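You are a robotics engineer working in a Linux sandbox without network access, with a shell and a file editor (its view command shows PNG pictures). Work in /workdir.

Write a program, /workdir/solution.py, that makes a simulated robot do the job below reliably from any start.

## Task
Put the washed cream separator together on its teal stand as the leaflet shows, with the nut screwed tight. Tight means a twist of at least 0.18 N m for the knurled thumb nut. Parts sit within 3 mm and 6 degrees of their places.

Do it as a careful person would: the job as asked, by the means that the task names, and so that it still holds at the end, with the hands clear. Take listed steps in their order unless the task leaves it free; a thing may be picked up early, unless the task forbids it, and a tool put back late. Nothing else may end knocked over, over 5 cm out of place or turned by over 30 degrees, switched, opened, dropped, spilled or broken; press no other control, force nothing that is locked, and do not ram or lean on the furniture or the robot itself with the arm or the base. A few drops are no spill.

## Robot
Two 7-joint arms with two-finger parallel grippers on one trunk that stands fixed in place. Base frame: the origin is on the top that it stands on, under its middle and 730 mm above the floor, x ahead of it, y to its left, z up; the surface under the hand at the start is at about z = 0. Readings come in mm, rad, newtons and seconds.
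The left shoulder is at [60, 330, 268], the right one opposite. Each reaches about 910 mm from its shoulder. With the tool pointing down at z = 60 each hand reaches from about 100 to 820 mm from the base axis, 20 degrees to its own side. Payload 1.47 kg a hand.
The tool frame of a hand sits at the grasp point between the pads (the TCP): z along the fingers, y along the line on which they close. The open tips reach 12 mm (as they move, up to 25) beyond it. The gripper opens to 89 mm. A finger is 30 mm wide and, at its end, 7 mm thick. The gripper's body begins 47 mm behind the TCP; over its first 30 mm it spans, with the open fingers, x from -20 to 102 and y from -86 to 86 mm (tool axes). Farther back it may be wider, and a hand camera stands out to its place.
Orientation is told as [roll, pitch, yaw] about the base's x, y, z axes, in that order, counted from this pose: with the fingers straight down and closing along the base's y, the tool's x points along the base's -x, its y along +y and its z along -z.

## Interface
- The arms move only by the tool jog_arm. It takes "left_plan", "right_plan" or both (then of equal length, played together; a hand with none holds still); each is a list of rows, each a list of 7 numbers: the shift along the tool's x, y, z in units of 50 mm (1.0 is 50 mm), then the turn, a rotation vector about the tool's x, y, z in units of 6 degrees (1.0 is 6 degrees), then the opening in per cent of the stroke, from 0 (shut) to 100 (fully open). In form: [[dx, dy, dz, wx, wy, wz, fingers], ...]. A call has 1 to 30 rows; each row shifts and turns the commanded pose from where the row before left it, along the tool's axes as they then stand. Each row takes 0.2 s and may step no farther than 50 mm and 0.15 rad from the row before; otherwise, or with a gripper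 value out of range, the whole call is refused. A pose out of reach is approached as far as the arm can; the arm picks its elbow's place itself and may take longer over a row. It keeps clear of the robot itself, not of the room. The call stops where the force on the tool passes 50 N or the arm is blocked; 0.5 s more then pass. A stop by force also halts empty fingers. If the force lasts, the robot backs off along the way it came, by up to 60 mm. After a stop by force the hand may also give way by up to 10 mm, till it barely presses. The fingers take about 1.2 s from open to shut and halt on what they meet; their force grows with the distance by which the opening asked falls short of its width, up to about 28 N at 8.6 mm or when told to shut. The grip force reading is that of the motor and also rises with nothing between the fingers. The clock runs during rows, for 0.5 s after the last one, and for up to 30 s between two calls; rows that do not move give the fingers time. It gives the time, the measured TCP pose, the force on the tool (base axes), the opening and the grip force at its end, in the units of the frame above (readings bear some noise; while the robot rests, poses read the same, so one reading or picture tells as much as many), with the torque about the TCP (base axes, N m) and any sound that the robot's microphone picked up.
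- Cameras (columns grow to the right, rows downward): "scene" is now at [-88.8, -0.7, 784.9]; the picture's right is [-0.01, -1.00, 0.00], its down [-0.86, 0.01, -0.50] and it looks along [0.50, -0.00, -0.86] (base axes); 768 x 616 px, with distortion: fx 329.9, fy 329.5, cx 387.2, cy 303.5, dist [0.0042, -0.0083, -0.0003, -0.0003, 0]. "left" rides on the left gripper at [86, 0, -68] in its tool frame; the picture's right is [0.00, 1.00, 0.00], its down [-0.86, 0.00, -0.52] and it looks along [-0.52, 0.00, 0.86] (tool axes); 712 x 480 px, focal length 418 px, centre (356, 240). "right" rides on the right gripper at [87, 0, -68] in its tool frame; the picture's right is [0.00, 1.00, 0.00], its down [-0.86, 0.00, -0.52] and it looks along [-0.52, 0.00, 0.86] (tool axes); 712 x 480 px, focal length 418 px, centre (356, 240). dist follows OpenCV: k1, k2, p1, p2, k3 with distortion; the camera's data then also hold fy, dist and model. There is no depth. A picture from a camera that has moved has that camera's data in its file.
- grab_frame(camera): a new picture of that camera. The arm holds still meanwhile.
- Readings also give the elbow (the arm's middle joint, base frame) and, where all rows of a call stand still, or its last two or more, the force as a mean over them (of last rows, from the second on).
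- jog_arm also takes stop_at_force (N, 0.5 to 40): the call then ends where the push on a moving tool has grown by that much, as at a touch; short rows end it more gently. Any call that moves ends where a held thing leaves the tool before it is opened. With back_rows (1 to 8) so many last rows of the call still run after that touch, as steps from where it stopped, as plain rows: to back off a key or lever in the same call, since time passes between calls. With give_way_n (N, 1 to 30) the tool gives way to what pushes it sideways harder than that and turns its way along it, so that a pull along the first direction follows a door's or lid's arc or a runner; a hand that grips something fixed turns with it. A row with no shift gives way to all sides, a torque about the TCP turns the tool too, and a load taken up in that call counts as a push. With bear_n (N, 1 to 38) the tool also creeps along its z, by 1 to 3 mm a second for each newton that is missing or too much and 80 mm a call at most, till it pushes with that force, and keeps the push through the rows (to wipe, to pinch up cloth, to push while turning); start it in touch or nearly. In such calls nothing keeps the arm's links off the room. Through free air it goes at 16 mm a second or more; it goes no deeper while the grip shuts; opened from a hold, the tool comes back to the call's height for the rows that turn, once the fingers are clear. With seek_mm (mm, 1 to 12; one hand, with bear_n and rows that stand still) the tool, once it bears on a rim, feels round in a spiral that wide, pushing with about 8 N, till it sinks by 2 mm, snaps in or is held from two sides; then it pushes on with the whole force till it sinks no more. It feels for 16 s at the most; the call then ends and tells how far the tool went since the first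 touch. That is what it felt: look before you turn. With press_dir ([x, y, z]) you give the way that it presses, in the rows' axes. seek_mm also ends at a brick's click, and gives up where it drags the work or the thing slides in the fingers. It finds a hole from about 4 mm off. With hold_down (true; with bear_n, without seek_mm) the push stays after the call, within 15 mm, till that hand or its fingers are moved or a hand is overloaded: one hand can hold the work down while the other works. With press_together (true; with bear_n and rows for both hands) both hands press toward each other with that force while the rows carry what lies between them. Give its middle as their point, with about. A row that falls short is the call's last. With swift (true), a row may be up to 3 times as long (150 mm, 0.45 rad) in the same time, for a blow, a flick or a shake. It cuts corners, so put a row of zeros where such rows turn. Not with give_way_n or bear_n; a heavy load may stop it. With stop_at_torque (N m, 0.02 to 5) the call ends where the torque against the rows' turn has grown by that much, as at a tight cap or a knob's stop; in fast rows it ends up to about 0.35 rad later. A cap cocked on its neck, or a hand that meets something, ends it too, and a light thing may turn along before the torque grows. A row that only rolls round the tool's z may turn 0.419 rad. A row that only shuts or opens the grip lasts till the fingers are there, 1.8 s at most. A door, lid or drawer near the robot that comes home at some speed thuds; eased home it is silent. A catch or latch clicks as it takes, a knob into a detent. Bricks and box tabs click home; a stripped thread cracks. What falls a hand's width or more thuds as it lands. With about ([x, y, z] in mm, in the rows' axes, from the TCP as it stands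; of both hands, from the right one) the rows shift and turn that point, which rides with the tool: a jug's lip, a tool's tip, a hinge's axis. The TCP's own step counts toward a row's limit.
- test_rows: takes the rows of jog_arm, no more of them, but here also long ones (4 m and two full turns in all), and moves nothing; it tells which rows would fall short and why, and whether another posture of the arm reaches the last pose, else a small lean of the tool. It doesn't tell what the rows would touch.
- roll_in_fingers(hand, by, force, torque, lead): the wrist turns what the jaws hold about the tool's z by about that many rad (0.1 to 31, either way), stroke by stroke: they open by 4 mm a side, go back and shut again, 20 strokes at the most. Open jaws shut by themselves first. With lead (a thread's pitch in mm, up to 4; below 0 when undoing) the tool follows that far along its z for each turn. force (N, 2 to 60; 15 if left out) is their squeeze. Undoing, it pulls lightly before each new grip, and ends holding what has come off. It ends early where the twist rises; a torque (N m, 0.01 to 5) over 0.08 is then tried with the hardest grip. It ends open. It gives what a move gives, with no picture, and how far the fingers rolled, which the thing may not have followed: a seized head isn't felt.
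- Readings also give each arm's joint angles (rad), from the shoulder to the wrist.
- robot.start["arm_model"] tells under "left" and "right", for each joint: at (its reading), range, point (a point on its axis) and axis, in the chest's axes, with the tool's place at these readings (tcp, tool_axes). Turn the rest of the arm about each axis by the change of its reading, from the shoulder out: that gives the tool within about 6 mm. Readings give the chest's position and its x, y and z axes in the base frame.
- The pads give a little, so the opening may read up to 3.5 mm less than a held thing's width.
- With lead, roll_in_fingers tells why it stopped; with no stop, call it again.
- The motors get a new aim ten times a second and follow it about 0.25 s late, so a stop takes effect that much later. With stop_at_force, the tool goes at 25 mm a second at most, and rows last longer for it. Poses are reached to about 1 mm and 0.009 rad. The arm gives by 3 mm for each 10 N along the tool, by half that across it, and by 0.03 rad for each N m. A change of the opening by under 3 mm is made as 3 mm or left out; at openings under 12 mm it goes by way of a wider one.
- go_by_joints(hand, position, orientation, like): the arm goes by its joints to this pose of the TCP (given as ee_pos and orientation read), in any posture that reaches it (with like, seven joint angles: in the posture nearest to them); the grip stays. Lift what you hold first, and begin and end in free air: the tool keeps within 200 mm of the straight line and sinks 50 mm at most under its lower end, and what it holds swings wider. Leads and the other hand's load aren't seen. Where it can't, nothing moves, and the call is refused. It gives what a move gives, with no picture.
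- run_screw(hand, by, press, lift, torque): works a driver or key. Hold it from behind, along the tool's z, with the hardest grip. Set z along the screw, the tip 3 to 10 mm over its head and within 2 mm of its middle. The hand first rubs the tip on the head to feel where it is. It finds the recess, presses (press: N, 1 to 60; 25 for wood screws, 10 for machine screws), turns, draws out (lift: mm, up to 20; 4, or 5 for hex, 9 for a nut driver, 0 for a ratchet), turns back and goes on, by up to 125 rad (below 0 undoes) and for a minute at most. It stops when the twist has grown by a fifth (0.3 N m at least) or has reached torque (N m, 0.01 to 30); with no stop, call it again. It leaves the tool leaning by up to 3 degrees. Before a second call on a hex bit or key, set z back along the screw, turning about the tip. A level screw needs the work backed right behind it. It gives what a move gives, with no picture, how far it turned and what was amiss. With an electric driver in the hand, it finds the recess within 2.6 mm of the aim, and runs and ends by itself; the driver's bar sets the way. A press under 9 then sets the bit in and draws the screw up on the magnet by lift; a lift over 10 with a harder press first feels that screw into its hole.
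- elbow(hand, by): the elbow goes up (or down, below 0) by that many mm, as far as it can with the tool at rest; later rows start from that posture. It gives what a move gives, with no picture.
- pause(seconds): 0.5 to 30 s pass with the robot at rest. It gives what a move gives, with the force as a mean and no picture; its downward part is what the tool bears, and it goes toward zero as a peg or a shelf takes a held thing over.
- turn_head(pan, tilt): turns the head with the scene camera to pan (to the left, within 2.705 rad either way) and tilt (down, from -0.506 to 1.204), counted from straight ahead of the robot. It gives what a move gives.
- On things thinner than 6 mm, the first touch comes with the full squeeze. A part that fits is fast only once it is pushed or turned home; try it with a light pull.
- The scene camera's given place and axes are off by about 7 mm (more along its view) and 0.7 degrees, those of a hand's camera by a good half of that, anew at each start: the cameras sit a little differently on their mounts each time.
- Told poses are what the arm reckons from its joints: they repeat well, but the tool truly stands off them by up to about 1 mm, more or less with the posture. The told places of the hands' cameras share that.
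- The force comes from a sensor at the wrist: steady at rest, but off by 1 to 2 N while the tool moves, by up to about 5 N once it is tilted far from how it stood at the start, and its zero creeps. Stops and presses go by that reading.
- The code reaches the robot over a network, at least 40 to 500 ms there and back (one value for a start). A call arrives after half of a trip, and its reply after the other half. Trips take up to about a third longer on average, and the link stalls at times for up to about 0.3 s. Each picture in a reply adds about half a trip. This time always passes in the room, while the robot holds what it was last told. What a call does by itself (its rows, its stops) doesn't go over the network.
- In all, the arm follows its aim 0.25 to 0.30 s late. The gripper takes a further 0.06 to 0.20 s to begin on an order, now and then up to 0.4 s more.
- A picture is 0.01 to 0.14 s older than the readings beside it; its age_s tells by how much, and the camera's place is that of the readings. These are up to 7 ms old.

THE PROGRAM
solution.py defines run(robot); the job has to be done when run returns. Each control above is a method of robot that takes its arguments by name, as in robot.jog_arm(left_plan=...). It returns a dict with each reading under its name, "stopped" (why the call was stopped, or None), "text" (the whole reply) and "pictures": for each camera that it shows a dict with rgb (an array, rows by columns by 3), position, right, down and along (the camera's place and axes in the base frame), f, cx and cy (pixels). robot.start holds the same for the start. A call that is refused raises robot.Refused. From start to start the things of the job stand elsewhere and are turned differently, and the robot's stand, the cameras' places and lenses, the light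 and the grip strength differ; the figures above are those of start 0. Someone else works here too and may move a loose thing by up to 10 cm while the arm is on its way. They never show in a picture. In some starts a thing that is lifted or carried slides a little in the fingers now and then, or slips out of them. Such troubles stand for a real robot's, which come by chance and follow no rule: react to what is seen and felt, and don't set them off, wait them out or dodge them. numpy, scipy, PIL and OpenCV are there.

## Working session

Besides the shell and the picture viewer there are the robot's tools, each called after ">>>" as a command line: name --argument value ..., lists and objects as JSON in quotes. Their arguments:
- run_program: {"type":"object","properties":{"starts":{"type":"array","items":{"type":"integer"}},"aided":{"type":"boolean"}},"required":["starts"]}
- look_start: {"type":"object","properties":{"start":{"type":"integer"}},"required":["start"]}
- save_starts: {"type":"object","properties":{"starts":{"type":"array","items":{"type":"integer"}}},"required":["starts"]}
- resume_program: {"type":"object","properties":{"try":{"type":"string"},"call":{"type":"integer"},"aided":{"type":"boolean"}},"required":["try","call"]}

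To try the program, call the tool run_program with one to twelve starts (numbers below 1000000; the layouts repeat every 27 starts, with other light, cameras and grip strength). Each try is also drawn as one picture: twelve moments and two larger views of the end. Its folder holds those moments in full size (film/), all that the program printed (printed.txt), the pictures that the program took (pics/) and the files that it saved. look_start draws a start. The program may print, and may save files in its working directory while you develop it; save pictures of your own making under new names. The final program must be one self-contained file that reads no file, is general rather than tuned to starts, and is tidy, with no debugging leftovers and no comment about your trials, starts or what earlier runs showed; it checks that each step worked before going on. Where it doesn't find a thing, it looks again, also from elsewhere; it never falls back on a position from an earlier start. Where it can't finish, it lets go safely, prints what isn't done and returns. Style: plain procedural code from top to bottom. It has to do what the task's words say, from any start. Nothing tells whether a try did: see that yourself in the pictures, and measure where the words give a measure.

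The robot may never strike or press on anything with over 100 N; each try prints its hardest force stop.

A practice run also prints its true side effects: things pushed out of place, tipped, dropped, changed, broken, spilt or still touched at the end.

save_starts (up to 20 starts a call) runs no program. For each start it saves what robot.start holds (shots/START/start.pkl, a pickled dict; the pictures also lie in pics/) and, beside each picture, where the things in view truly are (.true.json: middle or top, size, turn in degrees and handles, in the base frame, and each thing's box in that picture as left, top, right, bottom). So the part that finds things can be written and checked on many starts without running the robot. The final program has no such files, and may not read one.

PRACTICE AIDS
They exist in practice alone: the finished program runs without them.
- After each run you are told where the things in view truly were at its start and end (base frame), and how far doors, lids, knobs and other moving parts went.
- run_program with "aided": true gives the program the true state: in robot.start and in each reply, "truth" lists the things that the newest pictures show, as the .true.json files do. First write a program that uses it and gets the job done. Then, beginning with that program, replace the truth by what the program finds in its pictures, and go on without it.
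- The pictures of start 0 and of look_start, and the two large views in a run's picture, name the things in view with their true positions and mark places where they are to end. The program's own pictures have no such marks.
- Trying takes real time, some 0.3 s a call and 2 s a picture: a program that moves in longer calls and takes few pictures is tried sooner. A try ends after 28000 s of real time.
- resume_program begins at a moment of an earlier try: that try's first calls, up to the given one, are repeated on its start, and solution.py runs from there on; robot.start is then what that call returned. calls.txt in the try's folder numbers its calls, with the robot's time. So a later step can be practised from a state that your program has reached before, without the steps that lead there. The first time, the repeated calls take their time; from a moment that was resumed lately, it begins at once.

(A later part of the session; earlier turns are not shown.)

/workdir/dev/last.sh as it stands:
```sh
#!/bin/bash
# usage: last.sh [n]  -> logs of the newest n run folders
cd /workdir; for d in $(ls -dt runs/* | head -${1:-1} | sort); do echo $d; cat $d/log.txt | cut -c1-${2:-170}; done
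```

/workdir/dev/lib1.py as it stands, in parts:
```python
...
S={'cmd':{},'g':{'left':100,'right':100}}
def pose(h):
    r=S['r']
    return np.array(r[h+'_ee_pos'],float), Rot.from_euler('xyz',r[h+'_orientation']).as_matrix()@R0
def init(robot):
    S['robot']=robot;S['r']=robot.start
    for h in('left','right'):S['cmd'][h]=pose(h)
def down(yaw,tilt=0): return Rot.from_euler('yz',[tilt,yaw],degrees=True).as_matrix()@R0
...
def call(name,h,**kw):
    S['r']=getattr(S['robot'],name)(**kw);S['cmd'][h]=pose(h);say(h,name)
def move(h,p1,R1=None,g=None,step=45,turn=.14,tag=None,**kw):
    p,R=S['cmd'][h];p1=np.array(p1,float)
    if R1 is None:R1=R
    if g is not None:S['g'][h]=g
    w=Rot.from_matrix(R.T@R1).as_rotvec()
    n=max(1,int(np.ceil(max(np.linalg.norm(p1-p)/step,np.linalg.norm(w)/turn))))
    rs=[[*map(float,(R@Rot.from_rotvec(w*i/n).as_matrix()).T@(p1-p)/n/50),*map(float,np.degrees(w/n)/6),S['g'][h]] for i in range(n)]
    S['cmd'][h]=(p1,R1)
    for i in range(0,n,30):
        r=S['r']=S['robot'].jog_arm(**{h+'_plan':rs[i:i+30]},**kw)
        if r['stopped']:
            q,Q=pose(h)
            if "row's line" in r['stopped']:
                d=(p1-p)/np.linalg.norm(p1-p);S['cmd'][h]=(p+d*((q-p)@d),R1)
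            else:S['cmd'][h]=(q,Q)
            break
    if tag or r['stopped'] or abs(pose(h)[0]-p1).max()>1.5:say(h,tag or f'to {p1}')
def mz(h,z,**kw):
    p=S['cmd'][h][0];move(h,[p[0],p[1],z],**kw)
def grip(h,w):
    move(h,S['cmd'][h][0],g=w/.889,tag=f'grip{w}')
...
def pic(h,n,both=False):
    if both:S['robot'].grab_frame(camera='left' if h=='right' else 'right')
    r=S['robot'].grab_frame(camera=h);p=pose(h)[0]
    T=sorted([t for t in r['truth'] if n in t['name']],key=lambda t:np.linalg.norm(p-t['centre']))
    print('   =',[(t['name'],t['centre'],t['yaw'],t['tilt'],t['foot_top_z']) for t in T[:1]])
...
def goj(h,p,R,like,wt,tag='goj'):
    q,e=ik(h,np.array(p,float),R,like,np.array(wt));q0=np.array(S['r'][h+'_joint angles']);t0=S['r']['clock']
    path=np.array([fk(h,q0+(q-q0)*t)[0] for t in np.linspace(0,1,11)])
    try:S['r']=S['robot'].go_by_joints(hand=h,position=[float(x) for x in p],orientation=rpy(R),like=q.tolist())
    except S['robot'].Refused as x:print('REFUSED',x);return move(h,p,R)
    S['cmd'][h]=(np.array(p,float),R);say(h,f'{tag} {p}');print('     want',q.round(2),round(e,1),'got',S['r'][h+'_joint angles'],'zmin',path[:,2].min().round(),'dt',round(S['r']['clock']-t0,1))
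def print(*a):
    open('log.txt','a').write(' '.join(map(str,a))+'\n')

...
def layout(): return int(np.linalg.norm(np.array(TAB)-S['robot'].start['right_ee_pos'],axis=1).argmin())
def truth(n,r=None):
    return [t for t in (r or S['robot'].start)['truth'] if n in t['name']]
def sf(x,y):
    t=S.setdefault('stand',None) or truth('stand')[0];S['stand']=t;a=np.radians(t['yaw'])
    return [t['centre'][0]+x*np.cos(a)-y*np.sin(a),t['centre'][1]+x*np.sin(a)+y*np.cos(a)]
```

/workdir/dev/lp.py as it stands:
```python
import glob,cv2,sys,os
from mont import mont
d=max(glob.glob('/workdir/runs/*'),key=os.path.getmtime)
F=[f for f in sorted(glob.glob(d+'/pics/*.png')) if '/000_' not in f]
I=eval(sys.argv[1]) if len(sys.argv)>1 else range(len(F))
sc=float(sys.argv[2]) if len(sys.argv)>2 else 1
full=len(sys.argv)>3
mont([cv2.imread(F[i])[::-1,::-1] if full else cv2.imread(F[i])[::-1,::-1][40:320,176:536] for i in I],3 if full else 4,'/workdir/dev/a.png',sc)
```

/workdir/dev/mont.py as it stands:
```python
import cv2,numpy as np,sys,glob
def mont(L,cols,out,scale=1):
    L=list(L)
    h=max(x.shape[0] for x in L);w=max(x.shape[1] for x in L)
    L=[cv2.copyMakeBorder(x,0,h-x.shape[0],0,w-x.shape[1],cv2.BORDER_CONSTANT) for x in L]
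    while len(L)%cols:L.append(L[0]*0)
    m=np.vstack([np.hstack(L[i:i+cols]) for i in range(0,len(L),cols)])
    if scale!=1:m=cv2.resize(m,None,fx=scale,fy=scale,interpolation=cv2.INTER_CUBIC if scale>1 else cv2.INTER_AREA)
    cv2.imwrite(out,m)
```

```bash
cd /workdir && cat >> dev/lib1.py <<'E'
def tip(w): return 12+np.sqrt(55**2-(35.465-(88.9-w)/2)**2)-42.04
Z=np.array([0,0,1.])
def dirn(a): return np.array([np.cos(np.radians(a)),np.sin(np.radians(a)),0])
def lean(R,az,deg): return Rot.from_rotvec(np.cross(Z,dirn(az))*np.radians(deg)).as_matrix()@R
E
sed -i "s/say(h,f'{tag} {p}');print/say(h,f'{tag} {np.round(p)}');print/; s/tag or f'to {p1}'/tag or f'to {p1.round(1)}'/" dev/lib1.py
cat > dev/e.py <<'E'
def run(robot):
    init(robot);h='right';k=layout()
    xy=sf(-150,-150);yaw=S['stand']['yaw'];e=dirn(yaw)
    move('left',[480,200,300],down(20))
    goj(h,xy+[200],down(yaw+90),[.5,.5,0,1.6,0,1,0],[.01,.01,1,.01,.01,.01,.01])
    grip(h,34)
    r=robot.grab_frame(camera=h);c=np.array(truth('seal',r)[0]['centre'][:2]+[0])
    def at(rho,z,al,w):
        R=lean(down(yaw+90),yaw,al);u=e*np.cos(np.radians(al))-Z*np.sin(np.radians(al))
        return c+e*rho+Z*z-u*w/2-R[:,2]*tip(w),R
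    p,R=at(27.5,19,32,34)
    move(h,p-R[:,2]*30,R);move(h,p,R,step=4,stop_at_force=3,tag='in');pic(h,'seal')
    move(h,*at(26,31,32,34),step=3,tag='lift');pic(h,'seal')
    move(h,*at(23,42,28,34),step=3,tag='lift');pic(h,'seal')
    for w in[28,22,16,10,4]:move(h,*at(23,42,28,w),g=w/.889)
    pic(h,'seal');grip(h,0);pic(h,'seal')
    mz(h,100,step=10);move(h,list(c[:2]+27*e[:2])+[230],down(yaw+90),tag='up');pic(h,'seal')
    t=truth('seal',robot.grab_frame(camera=h))[0];off=np.array(t['centre'])-pose(h)[0];print('off',off)
    s=np.array(sf(0,0))-off[:2]
    move(h,[*s,230],tag='over');mz(h,128,step=4,stop_at_force=3,tag='down');pic(h,'seal')
    goj('left',[s[0]-230*np.cos(np.radians(-60)),s[1]+230*np.sin(np.radians(60)),230],down(-60,-40),[-.3,0,0,1.6,0,1,-2],[.01,.01,1,.01,.01,.01,.01]);pic('left','seal')
    grip(h,14);pic(h,'seal');pic('left','seal');mz(h,230)
E
python - <<'E'
import numpy as np
s=open('/workdir/dev/e.py').read()
s=s.replace("    goj('left',[s[0]-230*np.cos(np.radians(-60)),s[1]+230*np.sin(np.radians(60)),230],down(-60,-40),[-.3,0,0,1.6,0,1,-2],[.01,.01,1,.01,.01,.01,.01]);pic('left','seal')\n","    robot.grab_frame(camera='scene')\n").replace(";pic('left','seal')","")
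open('/workdir/dev/e.py','w').write(s)
E
cat dev/lib1.py dev/e.py > solution.py
```

```text
(no output)
```

>>> run_program --starts '[0]' --aided true

```text
start 0: the program ran to its end; ended at 42 s after 30 calls; force stops 0; side effects: none; picture: runs/016_start0/film.png
truly, at the start (base frame, mm): separator stand middle [419.0, -65.0, 96.0], turned 137.0 degrees; rubber bowl seal middle [631.0, -57.0, 28.0], turned 137.0 degrees; milk distributor middle [695.0, -117.0, 35.0], turned 137.0 degrees; cone disc middle [760.0, -177.0, 36.0], turned 137.0 degrees; cone disc middle [824.0, -237.0, 36.0], turned 137.0 degrees; cone disc middle [559.0, -134.0, 36.0], turned 137.0 degrees; cone disc middle [624.0, -194.0, 36.0], turned 137.0 degrees; cone disc middle [688.0, -254.0, 36.0], turned 137.0 degrees; cone disc middle [488.0, -211.0, 36.0], turned 137.0 degrees; cone disc middle [552.0, -271.0, 36.0], turned 137.0 degrees; cone disc middle [617.0, -331.0, 36.0], turned 137.0 degrees; brass parting disc middle [681.0, -391.0, 44.0], turned 137.0 degrees; bowl hood middle [753.0, -314.0, 45.0], turned 137.0 degrees; skim milk pan middle [246.0, 21.0, 41.0], turned -43.0 degrees; cream pan middle [358.0, 122.0, 30.0], turned -23.0 degrees; float chamber middle [236.0, 311.0, 32.0], turned 137.0 degrees
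truly, at the end (base frame, mm): separator stand middle [419.0, -65.0, 96.0], turned 137.0 degrees; rubber bowl seal middle [632.0, -58.0, 28.0], turned 137.0 degrees; milk distributor middle [695.0, -117.0, 35.0], turned 137.0 degrees; cone disc middle [760.0, -177.0, 36.0], turned 137.0 degrees; cone disc middle [559.0, -134.0, 36.0], turned 137.0 degrees; cone disc middle [624.0, -194.0, 36.0], turned 137.0 degrees; cone disc middle [688.0, -254.0, 36.0], turned 137.0 degrees; cone disc middle [488.0, -211.0, 36.0], turned 137.0 degrees; cone disc middle [552.0, -271.0, 36.0], turned 137.0 degrees; cone disc middle [617.0, -331.0, 36.0], turned 137.0 degrees; brass parting disc middle [681.0, -391.0, 44.0], turned 137.0 degrees; bowl hood middle [753.0, -314.0, 45.0], turned 137.0 degrees; skim milk pan middle [246.0, 21.0, 41.0], turned -43.0 degrees; cream pan middle [358.0, 122.0, 30.0], turned -23.0 degrees; float chamber middle [236.0, 311.0, 32.0], turned 137.0 degrees; milk float middle [480.0, 111.0, 20.0], turned 137.0 degrees
```

```bash
cd /workdir && dev/last.sh; cd dev; python lp.py "[1,2,3,4,5,6,8,10]" 1.2
```

```text
runs/016_start0
goj [631. -58. 200.] [631.2, -57.0, 200.2] [-0.2, 0.0, -133.0] F [0.1, -0.3, 0.1] w 88.8 0.1
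     want [ 0.43  0.59  0.03  1.3  -0.02  1.25 -0.37] 0.0 got [0.421, 0.595, 0.035, 1.295, -0.017, 1.253, -0.365] zmin 200.0 dt 3.4
grip34 [631.0, -57.4, 200.2] [-0.2, 0.0, -133.0] F [0.0, -0.3, 0.2] w 34.1 0.0
in [611.8, -39.3, 49.4] [32.1, 0.1, -133.0] F [-1.3, 0.0, 0.4] w 34.1 0.0
   = [('rubber bowl seal', [631.0, -57.0, 28.0], 137.0, 0, [26.0, 29.0])]
lift [612.7, -39.8, 61.0] [32.1, 0.2, -133.0] F [-1.3, 0.1, 0.1] w 34.1 0.0
   = [('rubber bowl seal', [632.0, -58.0, 30.0], 137.0, 8, [25.0, 36.0])]
lift [616.7, -43.7, 71.6] [28.0, 0.2, -133.0] F [-1.2, -0.2, 0.3] w 34.1 0.0
   = [('rubber bowl seal', [632.0, -58.0, 28.0], 137.0, 0, [26.0, 29.0])]
   = [('rubber bowl seal', [632.0, -58.0, 28.0], 137.0, 0, [26.0, 29.0])]
grip0 [606.5, -34.4, 65.4] [28.0, 0.2, -133.0] F [-0.9, -0.1, 0.1] w 0.0 22.7
   = [('rubber bowl seal', [632.0, -58.0, 28.0], 137.0, 0, [26.0, 29.0])]
up [610.7, -38.4, 230.4] [0.1, 0.1, -132.9] F [-0.1, -0.1, 0.0] w 0.0 22.4
   = [('rubber bowl seal', [632.0, -58.0, 28.0], 137.0, 0, [26.0, 29.0])]
off [  21.3  -19.6 -202.4]
over [396.9, -45.0, 230.4] [0.1, 0.1, -132.9] F [0.0, -0.3, 0.2] w 0.0 22.7
down [397.2, -45.2, 151.9] [0.2, 0.0, -132.8] F [-1.9, 0.9, 0.7] w 0.0 22.1 stopped in row 22 (right hand): TOUCH
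   = [('rubber bowl seal', [632.0, -58.0, 28.0], 137.0, 0, [26.0, 29.0])]
grip14 [395.1, -42.1, 154.6] [0.6, 0.2, -132.7] F [-6.6, 2.7, 5.2] w 12.7 0.2
   = [('rubber bowl seal', [632.0, -58.0, 28.0], 137.0, 0, [26.0, 29.0])]
```

View /workdir/dev/a.png

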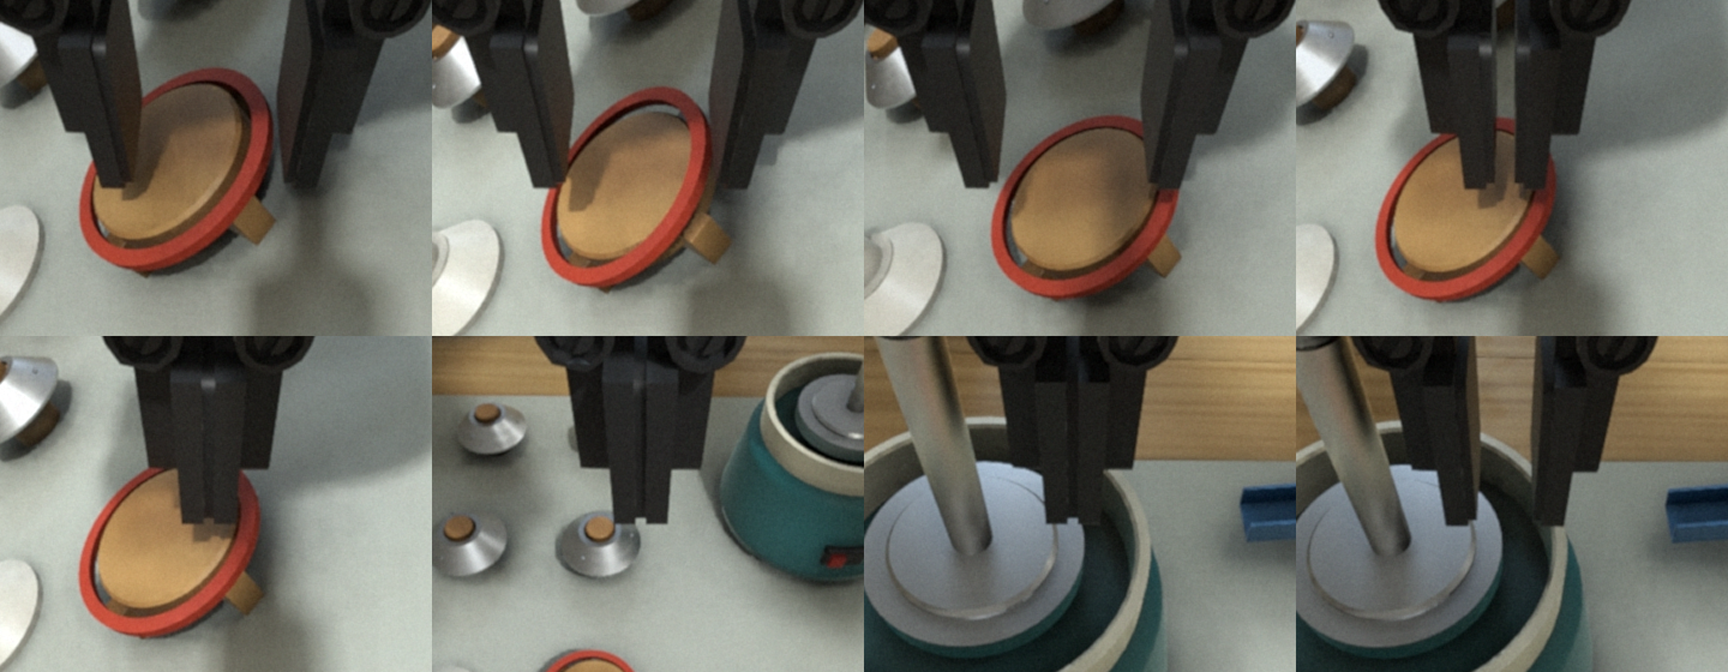

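```bash
cd /workdir && cat > dev/e.py <<'E'
def run(robot):
    init(robot);h='right';k=layout()
    al={0:25,1:18,3:32}[k]
    xy=sf(-150,-150);yaw=S['stand']['yaw'];e=dirn(yaw)
    move('left',[480,250,300],down(20))
    goj(h,xy+[200],down(yaw+90),[.5,.5,0,1.6,0,1,0],[.01,.01,1,.01,.01,.01,.01])
    grip(h,40)
    r=robot.grab_frame(camera=h);c=np.array(truth('seal',r)[0]['centre'][:2]+[0])
    def at(rho,z,al,w):
        R=lean(down(yaw+90),yaw,al);u=e*np.cos(np.radians(al))-Z*np.sin(np.radians(al))
        return c+e*rho+Z*z-u*w/2-R[:,2]*tip(w),R
    p,R=at(30,21,al,40)
    move(h,p-R[:,2]*30,R);move(h,p,R,step=4,stop_at_force=3,tag='in')
    move(h,*at(27.5-5*np.tan(np.radians(al)),22,al,40),step=2,tag='side');pic(h,'seal')
    move(h,*at(24.5,30,al,40),step=2,tag='lift');pic(h,'seal')
    for w in[34,28,22,16,10,6]:move(h,*at(24.3,30,al,w),g=w/.889)
    pic(h,'seal');grip(h,0);pic(h,'seal')
    mz(h,100,step=10);pic(h,'seal');mz(h,230,tag='up');pic(h,'seal');call('pause',h,seconds=10)
    t=truth('seal',robot.grab_frame(camera=h))[0];off=np.array(t['centre'])-pose(h)[0];print('off',off)
    if off[2]<-60:return
    s=np.array(sf(0,0))-off[:2]
    move(h,[*s,230],tag='over');mz(h,120,step=4,stop_at_force=3,tag='down');pic(h,'seal');mz(h,pose(h)[0][2]+3)
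    grip(h,14);pic(h,'seal');mz(h,230)
E
cat dev/lib1.py dev/e.py > solution.py
```

```text
(no output)
```

>>> run_program --starts '[0,1]' --aided true

```text
start 0: the program ran to its end; ended at 43 s after 25 calls; force stops 0; side effects: none; picture: runs/017_start0/film.png
truly, at the start (base frame, mm): separator stand middle [419.0, -65.0, 96.0], turned 137.0 degrees; rubber bowl seal middle [631.0, -57.0, 28.0], turned 137.0 degrees; milk distributor middle [695.0, -117.0, 35.0], turned 137.0 degrees; cone disc middle [760.0, -177.0, 36.0], turned 137.0 degrees; cone disc middle [824.0, -237.0, 36.0], turned 137.0 degrees; cone disc middle [559.0, -134.0, 36.0], turned 137.0 degrees; cone disc middle [624.0, -194.0, 36.0], turned 137.0 degrees; cone disc middle [688.0, -254.0, 36.0], turned 137.0 degrees; cone disc middle [488.0, -211.0, 36.0], turned 137.0 degrees; cone disc middle [552.0, -271.0, 36.0], turned 137.0 degrees; cone disc middle [617.0, -331.0, 36.0], turned 137.0 degrees; brass parting disc middle [681.0, -391.0, 44.0], turned 137.0 degrees; bowl hood middle [753.0, -314.0, 45.0], turned 137.0 degrees; skim milk pan middle [246.0, 21.0, 41.0], turned -43.0 degrees; cream pan middle [358.0, 122.0, 30.0], turned -23.0 degrees; float chamber middle [236.0, 311.0, 32.0], turned 137.0 degrees
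truly, at the end (base frame, mm): separator stand middle [419.0, -65.0, 96.0], turned 137.0 degrees; rubber bowl seal middle [637.0, -60.0, 27.0], turned 140.0 degrees; milk distributor middle [695.0, -117.0, 35.0], turned 137.0 degrees; cone disc middle [760.0, -177.0, 36.0], turned 137.0 degrees; cone disc middle [824.0, -237.0, 36.0], turned 137.0 degrees; cone disc middle [559.0, -134.0, 36.0], turned 137.0 degrees; cone disc middle [624.0, -194.0, 36.0], turned 137.0 degrees; cone disc middle [688.0, -254.0, 36.0], turned 137.0 degrees; cone disc middle [488.0, -211.0, 36.0], turned 137.0 degrees; cone disc middle [552.0, -271.0, 36.0], turned 137.0 degrees; cone disc middle [617.0, -331.0, 36.0], turned 137.0 degrees; brass parting disc middle [681.0, -391.0, 44.0], turned 137.0 degrees; bowl hood middle [753.0, -314.0, 45.0], turned 137.0 degrees; skim milk pan middle [246.0, 21.0, 41.0], turned -43.0 degrees; cream pan middle [358.0, 122.0, 30.0], turned -23.0 degrees; float chamber middle [236.0, 311.0, 32.0], turned 137.0 degrees

start 1: the program ran to its end; ended at 41 s after 25 calls; force stops 1, the hardest at 50 N; side effects: none; picture: runs/017_start1/film.png
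truly, at the start (base frame, mm): separator stand middle [424.0, -71.0, 96.0], turned 135.0 degrees; rubber bowl seal middle [636.0, -70.0, 28.0], turned 135.0 degrees; milk distributor middle [699.0, -133.0, 35.0], turned 135.0 degrees; cone disc middle [761.0, -195.0, 36.0], turned 135.0 degrees; cone disc middle [823.0, -257.0, 36.0], turned 135.0 degrees; cone disc middle [562.0, -145.0, 36.0], turned 135.0 degrees; cone disc middle [624.0, -207.0, 36.0], turned 135.0 degrees; cone disc middle [687.0, -269.0, 36.0], turned 135.0 degrees; cone disc middle [488.0, -219.0, 36.0], turned 135.0 degrees; cone disc middle [550.0, -281.0, 36.0], turned 135.0 degrees; cone disc middle [612.0, -343.0, 36.0], turned 135.0 degrees; brass parting disc middle [675.0, -406.0, 44.0], turned 135.0 degrees; bowl hood middle [749.0, -331.0, 45.0], turned 135.0 degrees; skim milk pan middle [255.0, 21.0, 41.0], turned -45.0 degrees; cream pan middle [370.0, 118.0, 30.0], turned -25.0 degrees; float chamber middle [254.0, 311.0, 32.0], turned 135.0 degrees
truly, at the end (base frame, mm): separator stand middle [424.0, -71.0, 96.0], turned 135.0 degrees; rubber bowl seal middle [641.0, -75.0, 26.0], turned 135.0 degrees; milk distributor middle [699.0, -133.0, 35.0], turned 135.0 degrees; cone disc middle [761.0, -195.0, 36.0], turned 135.0 degrees; cone disc middle [823.0, -257.0, 36.0], turned 135.0 degrees; cone disc middle [562.0, -145.0, 36.0], turned 135.0 degrees; cone disc middle [624.0, -207.0, 36.0], turned 135.0 degrees; cone disc middle [687.0, -269.0, 36.0], turned 135.0 degrees; cone disc middle [488.0, -219.0, 36.0], turned 135.0 degrees; cone disc middle [550.0, -281.0, 36.0], turned 135.0 degrees; cone disc middle [612.0, -343.0, 36.0], turned 135.0 degrees; brass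 parting disc middle [675.0, -406.0, 44.0], turned 135.0 degrees; bowl hood middle [749.0, -331.0, 45.0], turned 135.0 degrees; skim milk pan middle [255.0, 21.0, 41.0], turned -45.0 degrees; cream pan middle [370.0, 118.0, 30.0], turned -25.0 degrees; float chamber middle [254.0, 311.0, 32.0], turned 135.0 degrees
```

```bash
cd /workdir && dev/last.sh 2; cd dev; python lp.py "[1,2,3,4,5,6,-2,-1]" 1.2
```

```text
runs/017_start0
goj [631. -58. 200.] [631.1, -57.4, 200.3] [-0.1, 0.2, -133.0] F [-0.2, -0.3, 0.3] w 88.8 0.1
     want [ 0.43  0.59  0.03  1.3  -0.02  1.25 -0.37] 0.0 got [0.417, 0.59, 0.038, 1.304, -0.019, 1.244, -0.365] zmin 200.0 dt 3.7
grip40 [631.3, -57.5, 200.0] [0.0, 0.0, -133.0] F [0.0, 0.0, 0.2] w 39.6 0.0
in [614.7, -42.4, 51.1] [25.1, 0.1, -132.8] F [-1.1, 0.1, 0.3] w 39.6 0.0
side [618.4, -45.4, 52.0] [25.1, 0.1, -132.8] F [-1.0, 0.0, 0.1] w 39.6 0.0
   = [('rubber bowl seal', [632.0, -59.0, 28.0], 137.0, 0, [26.0, 29.0])]
lift [618.9, -46.1, 59.6] [25.1, 0.1, -132.8] F [-1.0, 0.1, 0.2] w 39.6 0.2
   = [('rubber bowl seal', [634.0, -60.0, 29.0], 137.0, 7, [24.0, 35.0])]
   = [('rubber bowl seal', [635.0, -62.0, 33.0], 134.0, 0, [31.0, 34.0])]
grip0 [607.9, -35.0, 55.7] [24.9, -0.1, -132.8] F [-0.9, -0.7, 4.5] w 0.0 22.5
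   = [('rubber bowl seal', [638.0, -61.0, 33.0], 142.0, 0, [31.0, 34.0])]
to [607.6 -35.2 100. ] [608.0, -35.4, 74.3] [24.8, -0.2, -132.7] F [-1.1, -0.1, 0.1] w 0.0 22.4 stopped in row 3 (right hand): the held thing left the tool
   = [('rubber bowl seal', [637.0, -60.0, 27.0], 140.0, 28, [8.0, 46.0])]
up [607.7, -34.9, 230.9] [24.8, -0.1, -132.8] F [-0.7, -0.1, 0.3] w 0.0 22.7
   = [('rubber bowl seal', [637.0, -60.0, 27.0], 140.0, 28, [8.0, 46.0])]
pause [607.7, -35.1, 230.4] [24.9, -0.2, -132.8] F [-0.8, -0.1, 0.3] w 0.0 22.9
off [  29.3  -24.9 -203.4]
runs/017_start1
goj [636. -71. 200.] [636.6, -70.8, 199.6] [-0.2, -0.1, -134.8] F [-0.3, 0.2, -0.3] w 88.7 0.0
     want [ 0.42  0.59  0.    1.31 -0.    1.25 -0.36] 0.0 got [0.407, 0.592, 0.021, 1.302, -0.01, 1.25, -0.361] zmin 200.0 dt 3.8
grip40 [636.7, -71.2, 199.6] [-0.2, 0.0, -134.9] F [-0.2, 0.1, -0.5] w 40.0 0.0
in [622.8, -56.9, 49.5] [17.8, 0.2, -134.9] F [0.1, 0.4, -0.1] w 40.0 0.0
side [625.6, -59.6, 50.6] [17.8, 0.2, -134.9] F [0.0, 0.3, -0.1] w 40.0 0.1
   = [('rubber bowl seal', [637.0, -71.0, 28.0], 135.0, 0, [26.0, 29.0])]
lift [626.6, -61.2, 58.2] [17.8, 0.2, -134.9] F [0.2, 0.6, -0.2] w 40.0 0.1
   = [('rubber bowl seal', [639.0, -73.0, 32.0], 135.0, 1, [30.0, 34.0])]
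to [615.5 -49.5  54.4] [616.8, -50.6, 57.1] [18.0, 0.2, -134.8] F [-2.1, 1.2, 3.3] w 5.2 1.3 stopped in row 1 (right hand): the force on the tool passed its limit at 50 N
   = [('rubber bowl seal', [640.0, -74.0, 29.0], 134.0, 11, [22.0, 36.0])]
grip0 [617.6, -51.6, 57.8] [18.0, 0.1, -135.1] F [-0.6, 0.1, 1.4] w 0.0 17.4 stopped in row 1 (right hand): the held thing left the tool
   = [('rubber bowl seal', [642.0, -76.0, 33.0], 135.0, 0, [31.0, 34.0])]
   = [('rubber bowl seal', [641.0, -75.0, 26.0], 135.0, 25, [12.0, 40.0])]
up [616.6, -52.0, 229.7] [18.0, 0.1, -135.0] F [-0.1, 0.4, -0.1] w 0.0 17.3
   = [('rubber bowl seal', [641.0, -75.0, 26.0], 135.0, 25, [12.0, 40.0])]
pause [616.9, -51.9, 229.9] [18.0, 0.1, -135.1] F [-0.4, 0.6, -0.3] w 0.0 17.3
off [  24.1  -23.1 -203.9]
```

View /workdir/dev/a.png

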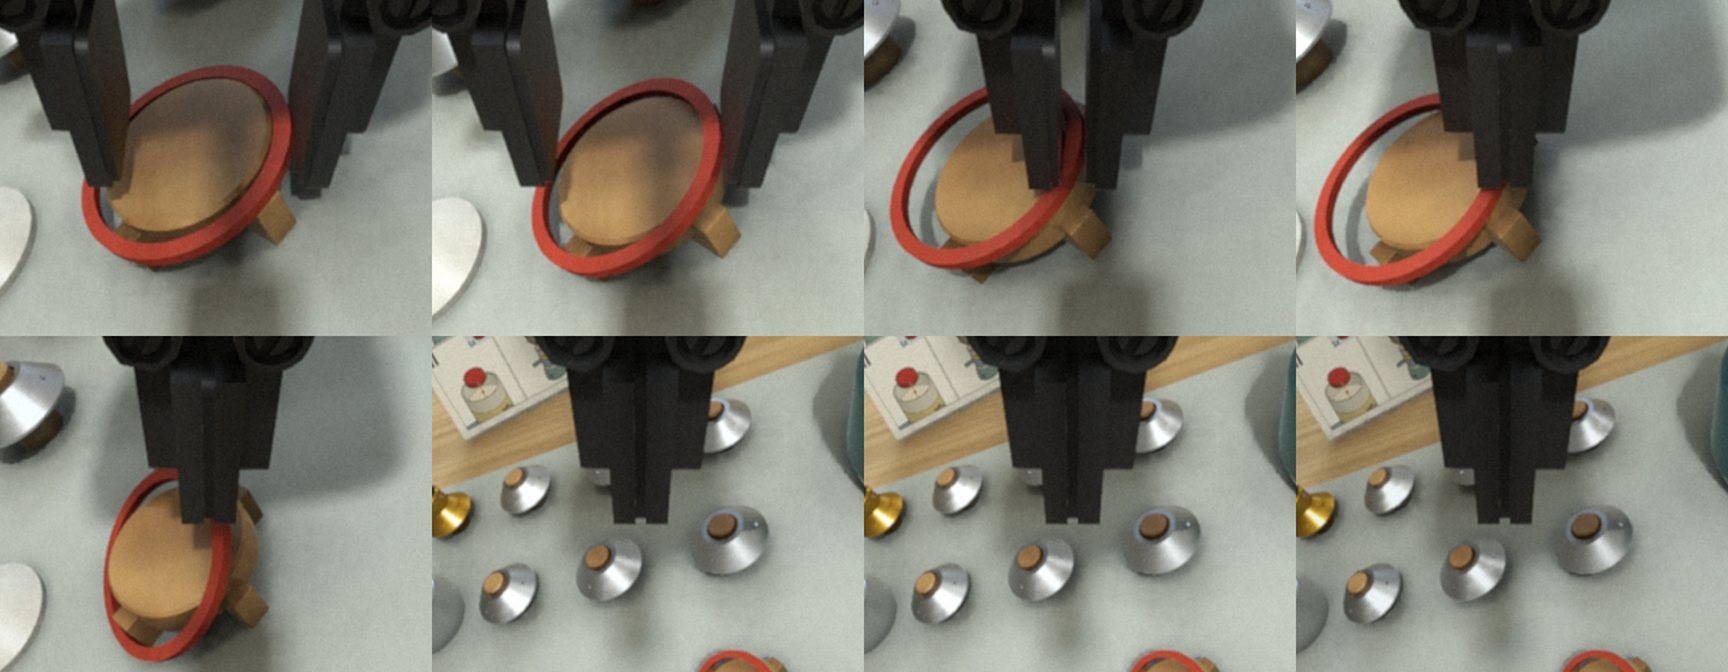

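```bash
cd /workdir && cat > dev/e.py <<'E'
def run(robot):
    init(robot);h='right'
    yaw=135;e=dirn(yaw);c=np.array([636,-70,0.]);S['g'][h]=0
    move(h,c+18*e+Z*100,down(yaw+90),g=20/.889);mz(h,66);mz(h,50,step=2,stop_at_force=3);mz(h,pose(h)[0][2]+1);pic(h,'seal')
    grip(h,0);pic(h,'seal')
    mz(h,100,step=10);pic(h,'seal');mz(h,230,tag='up');pic(h,'seal');call('pause',h,seconds=10);pic(h,'seal')
    t=truth('seal',robot.grab_frame(camera=h))[0];off=np.array(t['centre'])-pose(h)[0];print('off',off)
    if off[2]<-60:return
    s=np.array([424,-71])-off[:2]
    move(h,[*s,230],tag='over');mz(h,120,step=4,stop_at_force=3,tag='down');pic(h,'seal');mz(h,pose(h)[0][2]+5)
    grip(h,12);pic(h,'seal');mz(h,230)
E
cat dev/lib1.py dev/e.py > solution.py
```

```text
(no output)
```

>>> resume_program --try "017_start1" --call 23 --aided true

```text
start 1: the program ran to its end; ended at 53 s after 14 calls; force stops 1, the hardest at 50 N; side effects: none; picture: runs/018_start1/film.png
truly, at the start (base frame, mm): separator stand middle [424.0, -71.0, 96.0], turned 135.0 degrees; rubber bowl seal middle [636.0, -70.0, 28.0], turned 135.0 degrees; milk distributor middle [699.0, -133.0, 35.0], turned 135.0 degrees; cone disc middle [761.0, -195.0, 36.0], turned 135.0 degrees; cone disc middle [823.0, -257.0, 36.0], turned 135.0 degrees; cone disc middle [562.0, -145.0, 36.0], turned 135.0 degrees; cone disc middle [624.0, -207.0, 36.0], turned 135.0 degrees; cone disc middle [687.0, -269.0, 36.0], turned 135.0 degrees; cone disc middle [488.0, -219.0, 36.0], turned 135.0 degrees; cone disc middle [550.0, -281.0, 36.0], turned 135.0 degrees; cone disc middle [612.0, -343.0, 36.0], turned 135.0 degrees; brass parting disc middle [675.0, -406.0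, 44.0], turned 135.0 degrees; bowl hood middle [749.0, -331.0, 45.0], turned 135.0 degrees; skim milk pan middle [255.0, 21.0, 41.0], turned -45.0 degrees; cream pan middle [370.0, 118.0, 30.0], turned -25.0 degrees; float chamber middle [254.0, 311.0, 32.0], turned 135.0 degrees
truly, at the end (base frame, mm): separator stand middle [424.0, -71.0, 96.0], turned 135.0 degrees; rubber bowl seal middle [676.0, -86.0, 24.0], turned -63.0 degrees; milk distributor middle [699.0, -133.0, 35.0], turned 135.0 degrees; cone disc middle [761.0, -195.0, 36.0], turned 135.0 degrees; cone disc middle [823.0, -257.0, 36.0], turned 135.0 degrees; cone disc middle [562.0, -145.0, 36.0], turned 135.0 degrees; cone disc middle [624.0, -207.0, 36.0], turned 135.0 degrees; cone disc middle [687.0, -269.0, 36.0], turned 135.0 degrees; cone disc middle [488.0, -219.0, 36.0], turned 135.0 degrees; cone disc middle [550.0, -281.0, 36.0], turned 135.0 degrees; cone disc middle [612.0, -343.0, 36.0], turned 135.0 degrees; brass parting disc middle [675.0, -406.0, 44.0], turned 135.0 degrees; bowl hood middle [749.0, -331.0, 45.0], turned 135.0 degrees; skim milk pan middle [255.0, 21.0, 41.0], turned -45.0 degrees; cream pan middle [370.0, 118.0, 30.0], turned -25.0 degrees; float chamber middle [254.0, 311.0, 32.0], turned 135.0 degrees
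```

```bash
cd /workdir && dev/last.sh 1; cd dev; python lp.py "[0,1,2,4,-2,-1]" 1.2
```

```text
runs/018_start1
to [623.3 -57.3  50. ] [624.1, -57.0, 56.4] [0.0, 0.0, -135.0] F [-0.4, 0.1, 0.4] w 20.0 0.0 stopped in row 7 (right hand): TOUCH
   = [('rubber bowl seal', [641.0, -75.0, 26.0], 136.0, 25, [12.0, 40.0])]
grip0 [625.2, -59.0, 57.2] [0.2, 0.0, -135.2] F [1.2, -2.0, -0.4] w 8.8 27.9
   = [('rubber bowl seal', [641.0, -75.0, 26.0], 136.0, 25, [12.0, 40.0])]
to [623.3 -57.3 100. ] [623.7, -57.0, 95.7] [0.0, 0.0, -135.0] F [-0.1, -0.2, -0.7] w 0.0 23.0 stopped in row 5 (right hand): the held thing left the tool
   = [('rubber bowl seal', [676.0, -86.0, 24.0], -63.0, 159, [8.0, 41.0])]
up [623.4, -57.4, 228.6] [0.0, 0.0, -135.0] F [-0.1, 0.3, -0.4] w 0.0 22.5
   = [('rubber bowl seal', [676.0, -86.0, 24.0], -63.0, 159, [8.0, 41.0])]
pause [623.4, -57.3, 228.7] [0.0, 0.0, -135.0] F [0.0, 0.2, -0.5] w 0.0 22.3
   = [('rubber bowl seal', [676.0, -86.0, 24.0], -63.0, 159, [8.0, 41.0])]
off [  52.6  -28.7 -204.7]
```

View /workdir/dev/a.png

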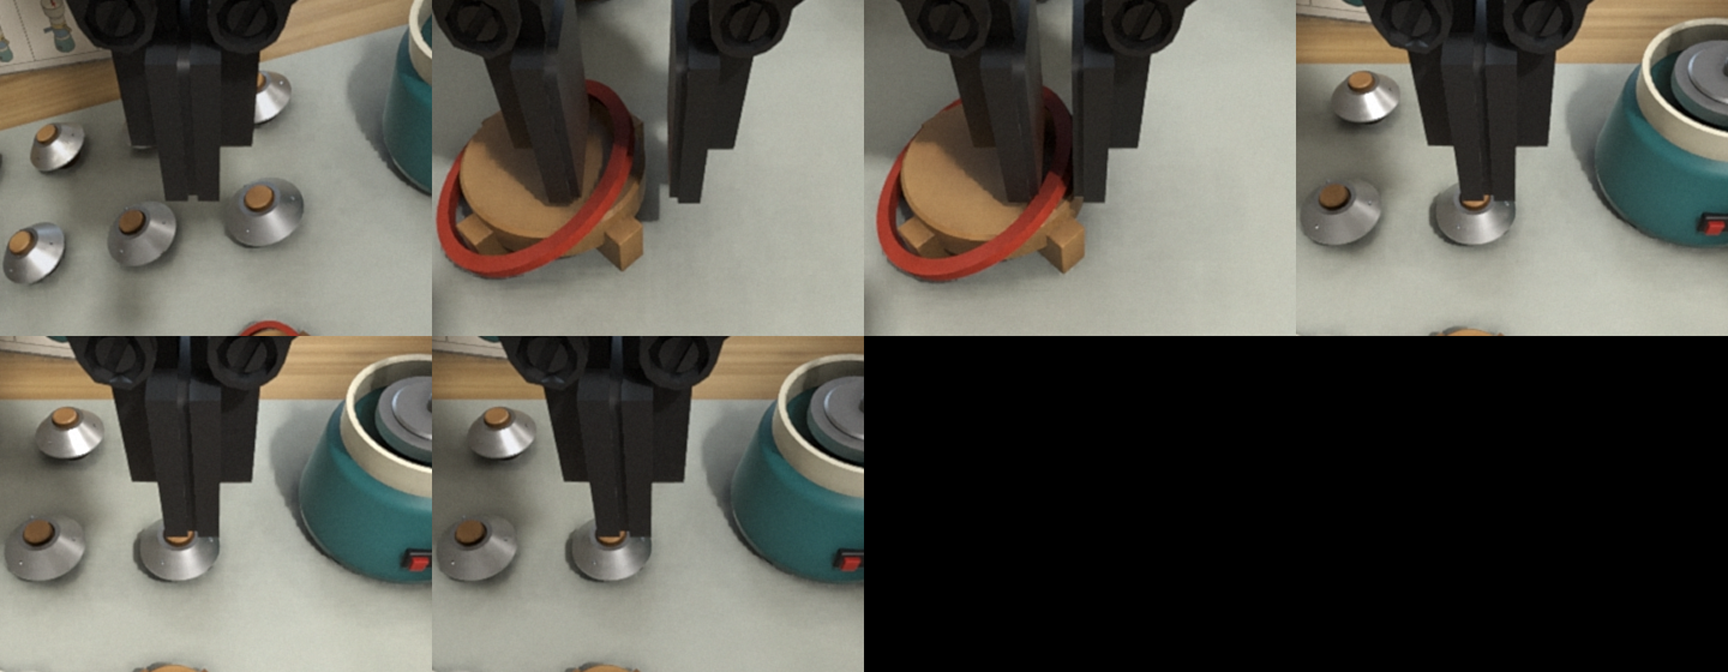

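```bash
cd /workdir && cat > dev/e.py <<'E'
def run(robot):
    init(robot);h='right';k=layout()
    xy=sf(-150,-150);yaw=S['stand']['yaw'];e=dirn(yaw);ey=dirn(yaw+90)
    def ring():
        t=truth('seal',robot.grab_frame(camera=h))[0];print('  ring',t['centre'],t['tilt']);return np.array(t['centre'][:2]+[0])
    move('left',[480,250,300],down(20))
    goj(h,xy+[200],down(yaw),[.5,.5,0,1.6,0,1,1],[.01,.01,1,.01,.01,.01,.01])
    grip(h,72);mz(h,70);c=ring();move(h,c+60*Z)
    mz(h,41,step=10,stop_at_force=4);grip(h,49)
    mz(h,50,step=2,tag='up');move(h,c+50*Z+e*70,step=8);grip(h,72);mz(h,90);grip(h,0)
    r=ring();move(h,r+12*e+90*Z);mz(h,30,step=4,stop_at_force=3);mz(h,pose(h)[0][2]+1);move(h,c+e*90+Z*pose(h)[0][2],step=4,stop_at_force=4);mz(h,90)
    for mode,w in [('wall',0),('wall',6),('in',50),('x',57),('x',52),('x',40),('x',0)]:
        print('TEST',mode,w)
        r=ring()
        if mode=='wall':move(h,r+ey*25+Z*60,g=20/.889);z=37.6
        if mode=='in':move(h,r+Z*60,g=14/.889);z=37.6
        if mode=='x':move(h,r+Z*60,g=70/.889);z=12.6+min(tip(max(w,20)),23)
        mz(h,z,step=4,stop_at_force=4);grip(h,w);pic(h,'seal');mz(h,z+15,step=3,tag='up');pic(h,'seal');call('pause',h,seconds=5);pic(h,'seal')
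        held=truth('seal',robot.grab_frame(camera=h))[0]['centre'][2]>18
        if held:mz(h,z+2,step=3,stop_at_force=4)
        grip(h,dict(wall=20,x=70).get(mode,14));mz(h,90)
E
cat dev/lib1.py dev/e.py > solution.py
```

```text
(no output)
```

>>> run_program --starts '[0]' --aided true

```text
start 0: the program ran to its end; ended at 175 s after 110 calls; force stops 0; side effects: none; picture: runs/019_start0/film.png
truly, at the start (base frame, mm): separator stand middle [419.0, -65.0, 96.0], turned 137.0 degrees; rubber bowl seal middle [631.0, -57.0, 28.0], turned 137.0 degrees; milk distributor middle [695.0, -117.0, 35.0], turned 137.0 degrees; cone disc middle [760.0, -177.0, 36.0], turned 137.0 degrees; cone disc middle [824.0, -237.0, 36.0], turned 137.0 degrees; cone disc middle [559.0, -134.0, 36.0], turned 137.0 degrees; cone disc middle [624.0, -194.0, 36.0], turned 137.0 degrees; cone disc middle [688.0, -254.0, 36.0], turned 137.0 degrees; cone disc middle [488.0, -211.0, 36.0], turned 137.0 degrees; cone disc middle [552.0, -271.0, 36.0], turned 137.0 degrees; cone disc middle [617.0, -331.0, 36.0], turned 137.0 degrees; brass parting disc middle [681.0, -391.0, 44.0], turned 137.0 degrees; bowl hood middle [753.0, -314.0, 45.0], turned 137.0 degrees; skim milk pan middle [246.0, 21.0, 41.0], turned -43.0 degrees; cream pan middle [358.0, 122.0, 30.0], turned -23.0 degrees; float chamber middle [236.0, 311.0, 32.0], turned 137.0 degrees
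truly, at the end (base frame, mm): separator stand middle [419.0, -65.0, 96.0], turned 137.0 degrees; rubber bowl seal middle [604.0, -40.0, 25.0], turned 127.0 degrees; milk distributor middle [695.0, -118.0, 35.0], turned 137.0 degrees; cone disc middle [760.0, -177.0, 36.0], turned 137.0 degrees; cone disc middle [824.0, -237.0, 36.0], turned 137.0 degrees; cone disc middle [559.0, -134.0, 36.0], turned 137.0 degrees; cone disc middle [624.0, -194.0, 36.0], turned 137.0 degrees; cone disc middle [688.0, -254.0, 36.0], turned 137.0 degrees; cone disc middle [488.0, -211.0, 36.0], turned 137.0 degrees; cone disc middle [552.0, -271.0, 36.0], turned 137.0 degrees; cone disc middle [616.0, -331.0, 36.0], turned 137.0 degrees; brass parting disc middle [681.0, -391.0, 44.0], turned 137.0 degrees; bowl hood middle [752.0, -314.0, 45.0], turned 137.0 degrees; skim milk pan middle [246.0, 21.0, 41.0], turned -43.0 degrees; cream pan middle [358.0, 122.0, 30.0], turned -23.0 degrees; float chamber middle [236.0, 311.0, 32.0], turned 137.0 degrees
```

```bash
cd /workdir && dev/last.sh 1
```

```text
runs/019_start0
goj [631. -58. 200.] [630.7, -57.5, 199.5] [0.2, 0.1, 136.9] F [0.0, -0.1, 0.0] w 88.8 0.2
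     want [ 0.45  0.59 -0.    1.3   0.    1.25  1.2 ] 0.0 got [0.459, 0.595, -0.019, 1.299, 0.009, 1.251, 1.192] zmin 200.0 dt 5.2
grip72 [630.9, -57.6, 200.3] [0.1, 0.1, 137.0] F [0.0, 0.0, 0.0] w 72.0 0.1
  ring [631.0, -57.0, 28.0] 0
grip49 [630.9, -57.0, 41.0] [0.1, 0.1, 137.0] F [-0.2, -0.1, 0.6] w 58.8 24.7
up [630.7, -57.3, 49.5] [0.1, 0.1, 137.0] F [0.0, 0.0, -0.1] w 49.7 1.4 stopped in row 5 (right hand): the held thing left the tool
grip72 [579.1, -9.9, 50.6] [0.1, 0.1, 137.0] F [0.2, 0.0, 0.1] w 72.0 0.1
grip0 [579.5, -9.6, 90.2] [0.1, 0.1, 137.0] F [0.0, 0.0, 0.1] w 0.0 23.0
  ring [602.0, -31.0, 24.0] 22
to [593.2 -22.8  30. ] [592.5, -23.0, 40.7] [0.1, 0.1, 137.0] F [-0.3, -0.2, 1.0] w 0.0 22.1 stopped in row 14 (right hand): TOUCH
TEST wall 0
  ring [602.0, -32.0, 24.0] 22
grip0 [584.6, -50.5, 37.5] [0.1, 0.1, 137.0] F [0.1, -0.1, 0.2] w 9.2 27.9
   = [('rubber bowl seal', [601.0, -32.0, 24.0], 133.0, 22, [11.0, 38.0])]
up [584.2, -50.5, 53.0] [0.1, 0.1, 137.0] F [-0.1, -0.1, -0.1] w 9.2 27.6
   = [('rubber bowl seal', [601.0, -32.0, 40.0], 133.0, 22, [26.0, 53.0])]
pause [584.2, -50.5, 52.8] [0.1, 0.1, 137.0] F [0.0, -0.1, 0.0] w 9.2 27.4
   = [('rubber bowl seal', [601.0, -32.0, 39.0], 133.0, 22, [26.0, 53.0])]
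grip20 [584.5, -50.3, 39.4] [0.1, 0.1, 137.0] F [0.0, -0.2, 0.2] w 20.0 0.1
TEST wall 6
  ring [601.0, -33.0, 24.0] 22
grip6 [584.8, -51.1, 38.5] [0.1, 0.1, 137.0] F [-0.2, -0.4, 0.3] w 9.6 17.0
   = [('rubber bowl seal', [601.0, -33.0, 24.0], 133.0, 22, [10.0, 38.0])]
up [584.3, -51.2, 53.4] [0.1, 0.1, 137.0] F [0.0, -0.2, -0.1] w 9.6 17.3
   = [('rubber bowl seal', [601.0, -33.0, 39.0], 133.0, 22, [25.0, 53.0])]
pause [584.5, -51.2, 53.3] [0.1, 0.1, 137.0] F [0.0, -0.3, 0.0] w 9.6 16.9
   = [('rubber bowl seal', [601.0, -33.0, 39.0], 133.0, 22, [25.0, 53.0])]
grip20 [584.6, -51.2, 40.0] [0.1, 0.1, 137.0] F [0.0, -0.2, 0.2] w 19.6 0.0
TEST in 50
  ring [601.0, -33.0, 24.0] 22
grip50 [601.2, -33.2, 37.9] [0.1, 0.1, 137.0] F [0.1, -0.3, 0.3] w 50.4 0.1
   = [('rubber bowl seal', [602.0, -33.0, 28.0], 134.0, 30, [11.0, 45.0])]
up [601.2, -33.1, 53.7] [0.1, 0.1, 137.0] F [-0.1, -0.3, -0.1] w 50.4 0.1
   = [('rubber bowl seal', [602.0, -33.0, 44.0], 134.0, 30, [27.0, 60.0])]
pause [601.2, -33.1, 53.7] [0.1, 0.1, 137.0] F [-0.1, -0.3, -0.1] w 50.4 0.0
   = [('rubber bowl seal', [602.0, -33.0, 43.0], 134.0, 30, [27.0, 60.0])]
grip14 [601.1, -33.3, 39.2] [0.1, 0.1, 137.0] F [0.0, -0.3, 0.2] w 14.4 0.0
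TEST x 57
  ring [603.0, -35.0, 25.0] 22
grip57 [602.7, -35.4, 33.7] [0.0, 0.2, 137.0] F [1.2, 0.8, 1.9] w 58.8 4.1
   = [('rubber bowl seal', [603.0, -35.0, 25.0], 134.0, 22, [11.0, 38.0])]
up [602.2, -35.1, 44.5] [0.0, 0.2, 137.0] F [0.0, -0.2, -0.1] w 57.2 0.4 stopped in row 4 (right hand): the held thing left the tool
   = [('rubber bowl seal', [602.0, -35.0, 30.0], 134.0, 23, [16.0, 44.0])]
pause [602.2, -35.1, 44.4] [0.0, 0.2, 136.9] F [0.1, -0.2, -0.1] w 57.2 0.3
   = [('rubber bowl seal', [602.0, -35.0, 31.0], 134.0, 23, [17.0, 45.0])]
grip70 [602.4, -35.0, 36.7] [0.0, 0.2, 136.9] F [0.0, -0.3, 0.1] w 70.5 0.0
TEST x 52
  ring [602.0, -35.0, 24.0] 22
grip52 [602.4, -34.9, 35.4] [0.0, 0.3, 136.9] F [0.1, -0.4, 0.4] w 58.8 16.5
   = [('rubber bowl seal', [602.0, -35.0, 24.0], 133.0, 22, [10.0, 39.0])]
up [602.6, -34.8, 51.3] [-0.1, 0.3, 136.9] F [0.2, 0.0, 0.4] w 42.8 1.0 stopped in row 5 (right hand): the held thing left the tool
   = [('rubber bowl seal', [603.0, -36.0, 25.0], 135.0, 23, [11.0, 38.0])]
pause [602.7, -34.7, 51.8] [0.0, 0.3, 136.9] F [0.3, 0.0, 1.9] w 52.8 0.5
   = [('rubber bowl seal', [603.0, -37.0, 25.0], 135.0, 22, [11.0, 39.0])]
to [602.7 -34.7  36.9] [602.9, -34.3, 51.8] [0.0, 0.4, 136.9] F [-0.6, -0.5, 2.7] w 52.4 6.8 stopped in row 3 (right hand): TOUCH
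grip70 [602.7, -34.5, 51.3] [-0.1, 0.5, 136.9] F [-0.3, -0.2, 0.1] w 70.5 0.1
TEST x 40
  ring [601.0, -41.0, 25.0] 23
grip40 [601.0, -39.7, 36.0] [-0.3, 0.5, 137.1] F [0.6, 2.2, 0.7] w 58.8 27.8
   = [('rubber bowl seal', [601.0, -40.0, 25.0], 134.0, 23, [9.0, 41.0])]
up [597.5, -38.1, 45.2] [0.1, -0.1, 137.6] F [-1.9, 0.1, 2.0] w 43.2 2.0 stopped in row 5 (right hand): the held thing left the tool
   = [('rubber bowl seal', [600.0, -41.0, 25.0], 131.0, 23, [9.0, 41.0])]
pause [597.6, -38.0, 45.4] [0.1, -0.1, 137.6] F [0.0, -0.3, 0.0] w 45.2 10.1
   = [('rubber bowl seal', [601.0, -41.0, 25.0], 124.0, 23, [9.0, 42.0])]
to [597.6 -38.   37.6] [597.7, -38.2, 43.6] [0.2, -0.1, 137.6] F [0.1, -0.3, 0.1] w 55.2 28.0 stopped in row 3 (right hand): TOUCH
grip70 [597.7, -38.2, 43.7] [0.1, -0.1, 137.6] F [0.0, -0.4, 0.1] w 69.9 0.0
TEST x 0
  ring [601.0, -41.0, 25.0] 23
to [601. -41.  60.] [601.7, -40.3, 62.0] [0.1, -0.1, 137.6] F [0.0, -0.4, 0.0] w 69.9 0.0
grip0 [601.4, -40.4, 37.6] [0.0, -0.2, 137.8] F [0.7, 2.1, 0.1] w 58.0 27.3
   = [('rubber bowl seal', [601.0, -40.0, 25.0], 124.0, 23, [8.0, 41.0])]
up [599.9, -37.2, 49.2] [0.2, -0.6, 137.9] F [-0.1, 1.1, 0.0] w 26.8 28.1 stopped in row 5 (right hand): the held thing left the tool
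   = [('rubber bowl seal', [601.0, -38.0, 26.0], 125.0, 24, [9.0, 43.0])]
pause [599.8, -37.3, 49.1] [0.2, -0.5, 137.9] F [0.1, -0.2, 0.0] w 26.8 27.8
   = [('rubber bowl seal', [601.0, -38.0, 26.0], 125.0, 24, [9.0, 43.0])]
to [599.8 -37.3  37.6] [599.8, -37.2, 48.7] [0.2, -0.5, 137.9] F [-0.3, -0.6, 0.4] w 26.8 28.7 stopped in row 3 (right hand): TOUCH
grip70 [599.6, -37.3, 48.7] [0.1, -0.6, 138.0] F [0.3, -0.4, 0.2] w 69.9 0.1
to [599.8 -37.3  90. ] [599.3, -37.3, 88.1] [0.1, -0.6, 138.0] F [0.1, -0.4, 0.3] w 69.9 0.1
```

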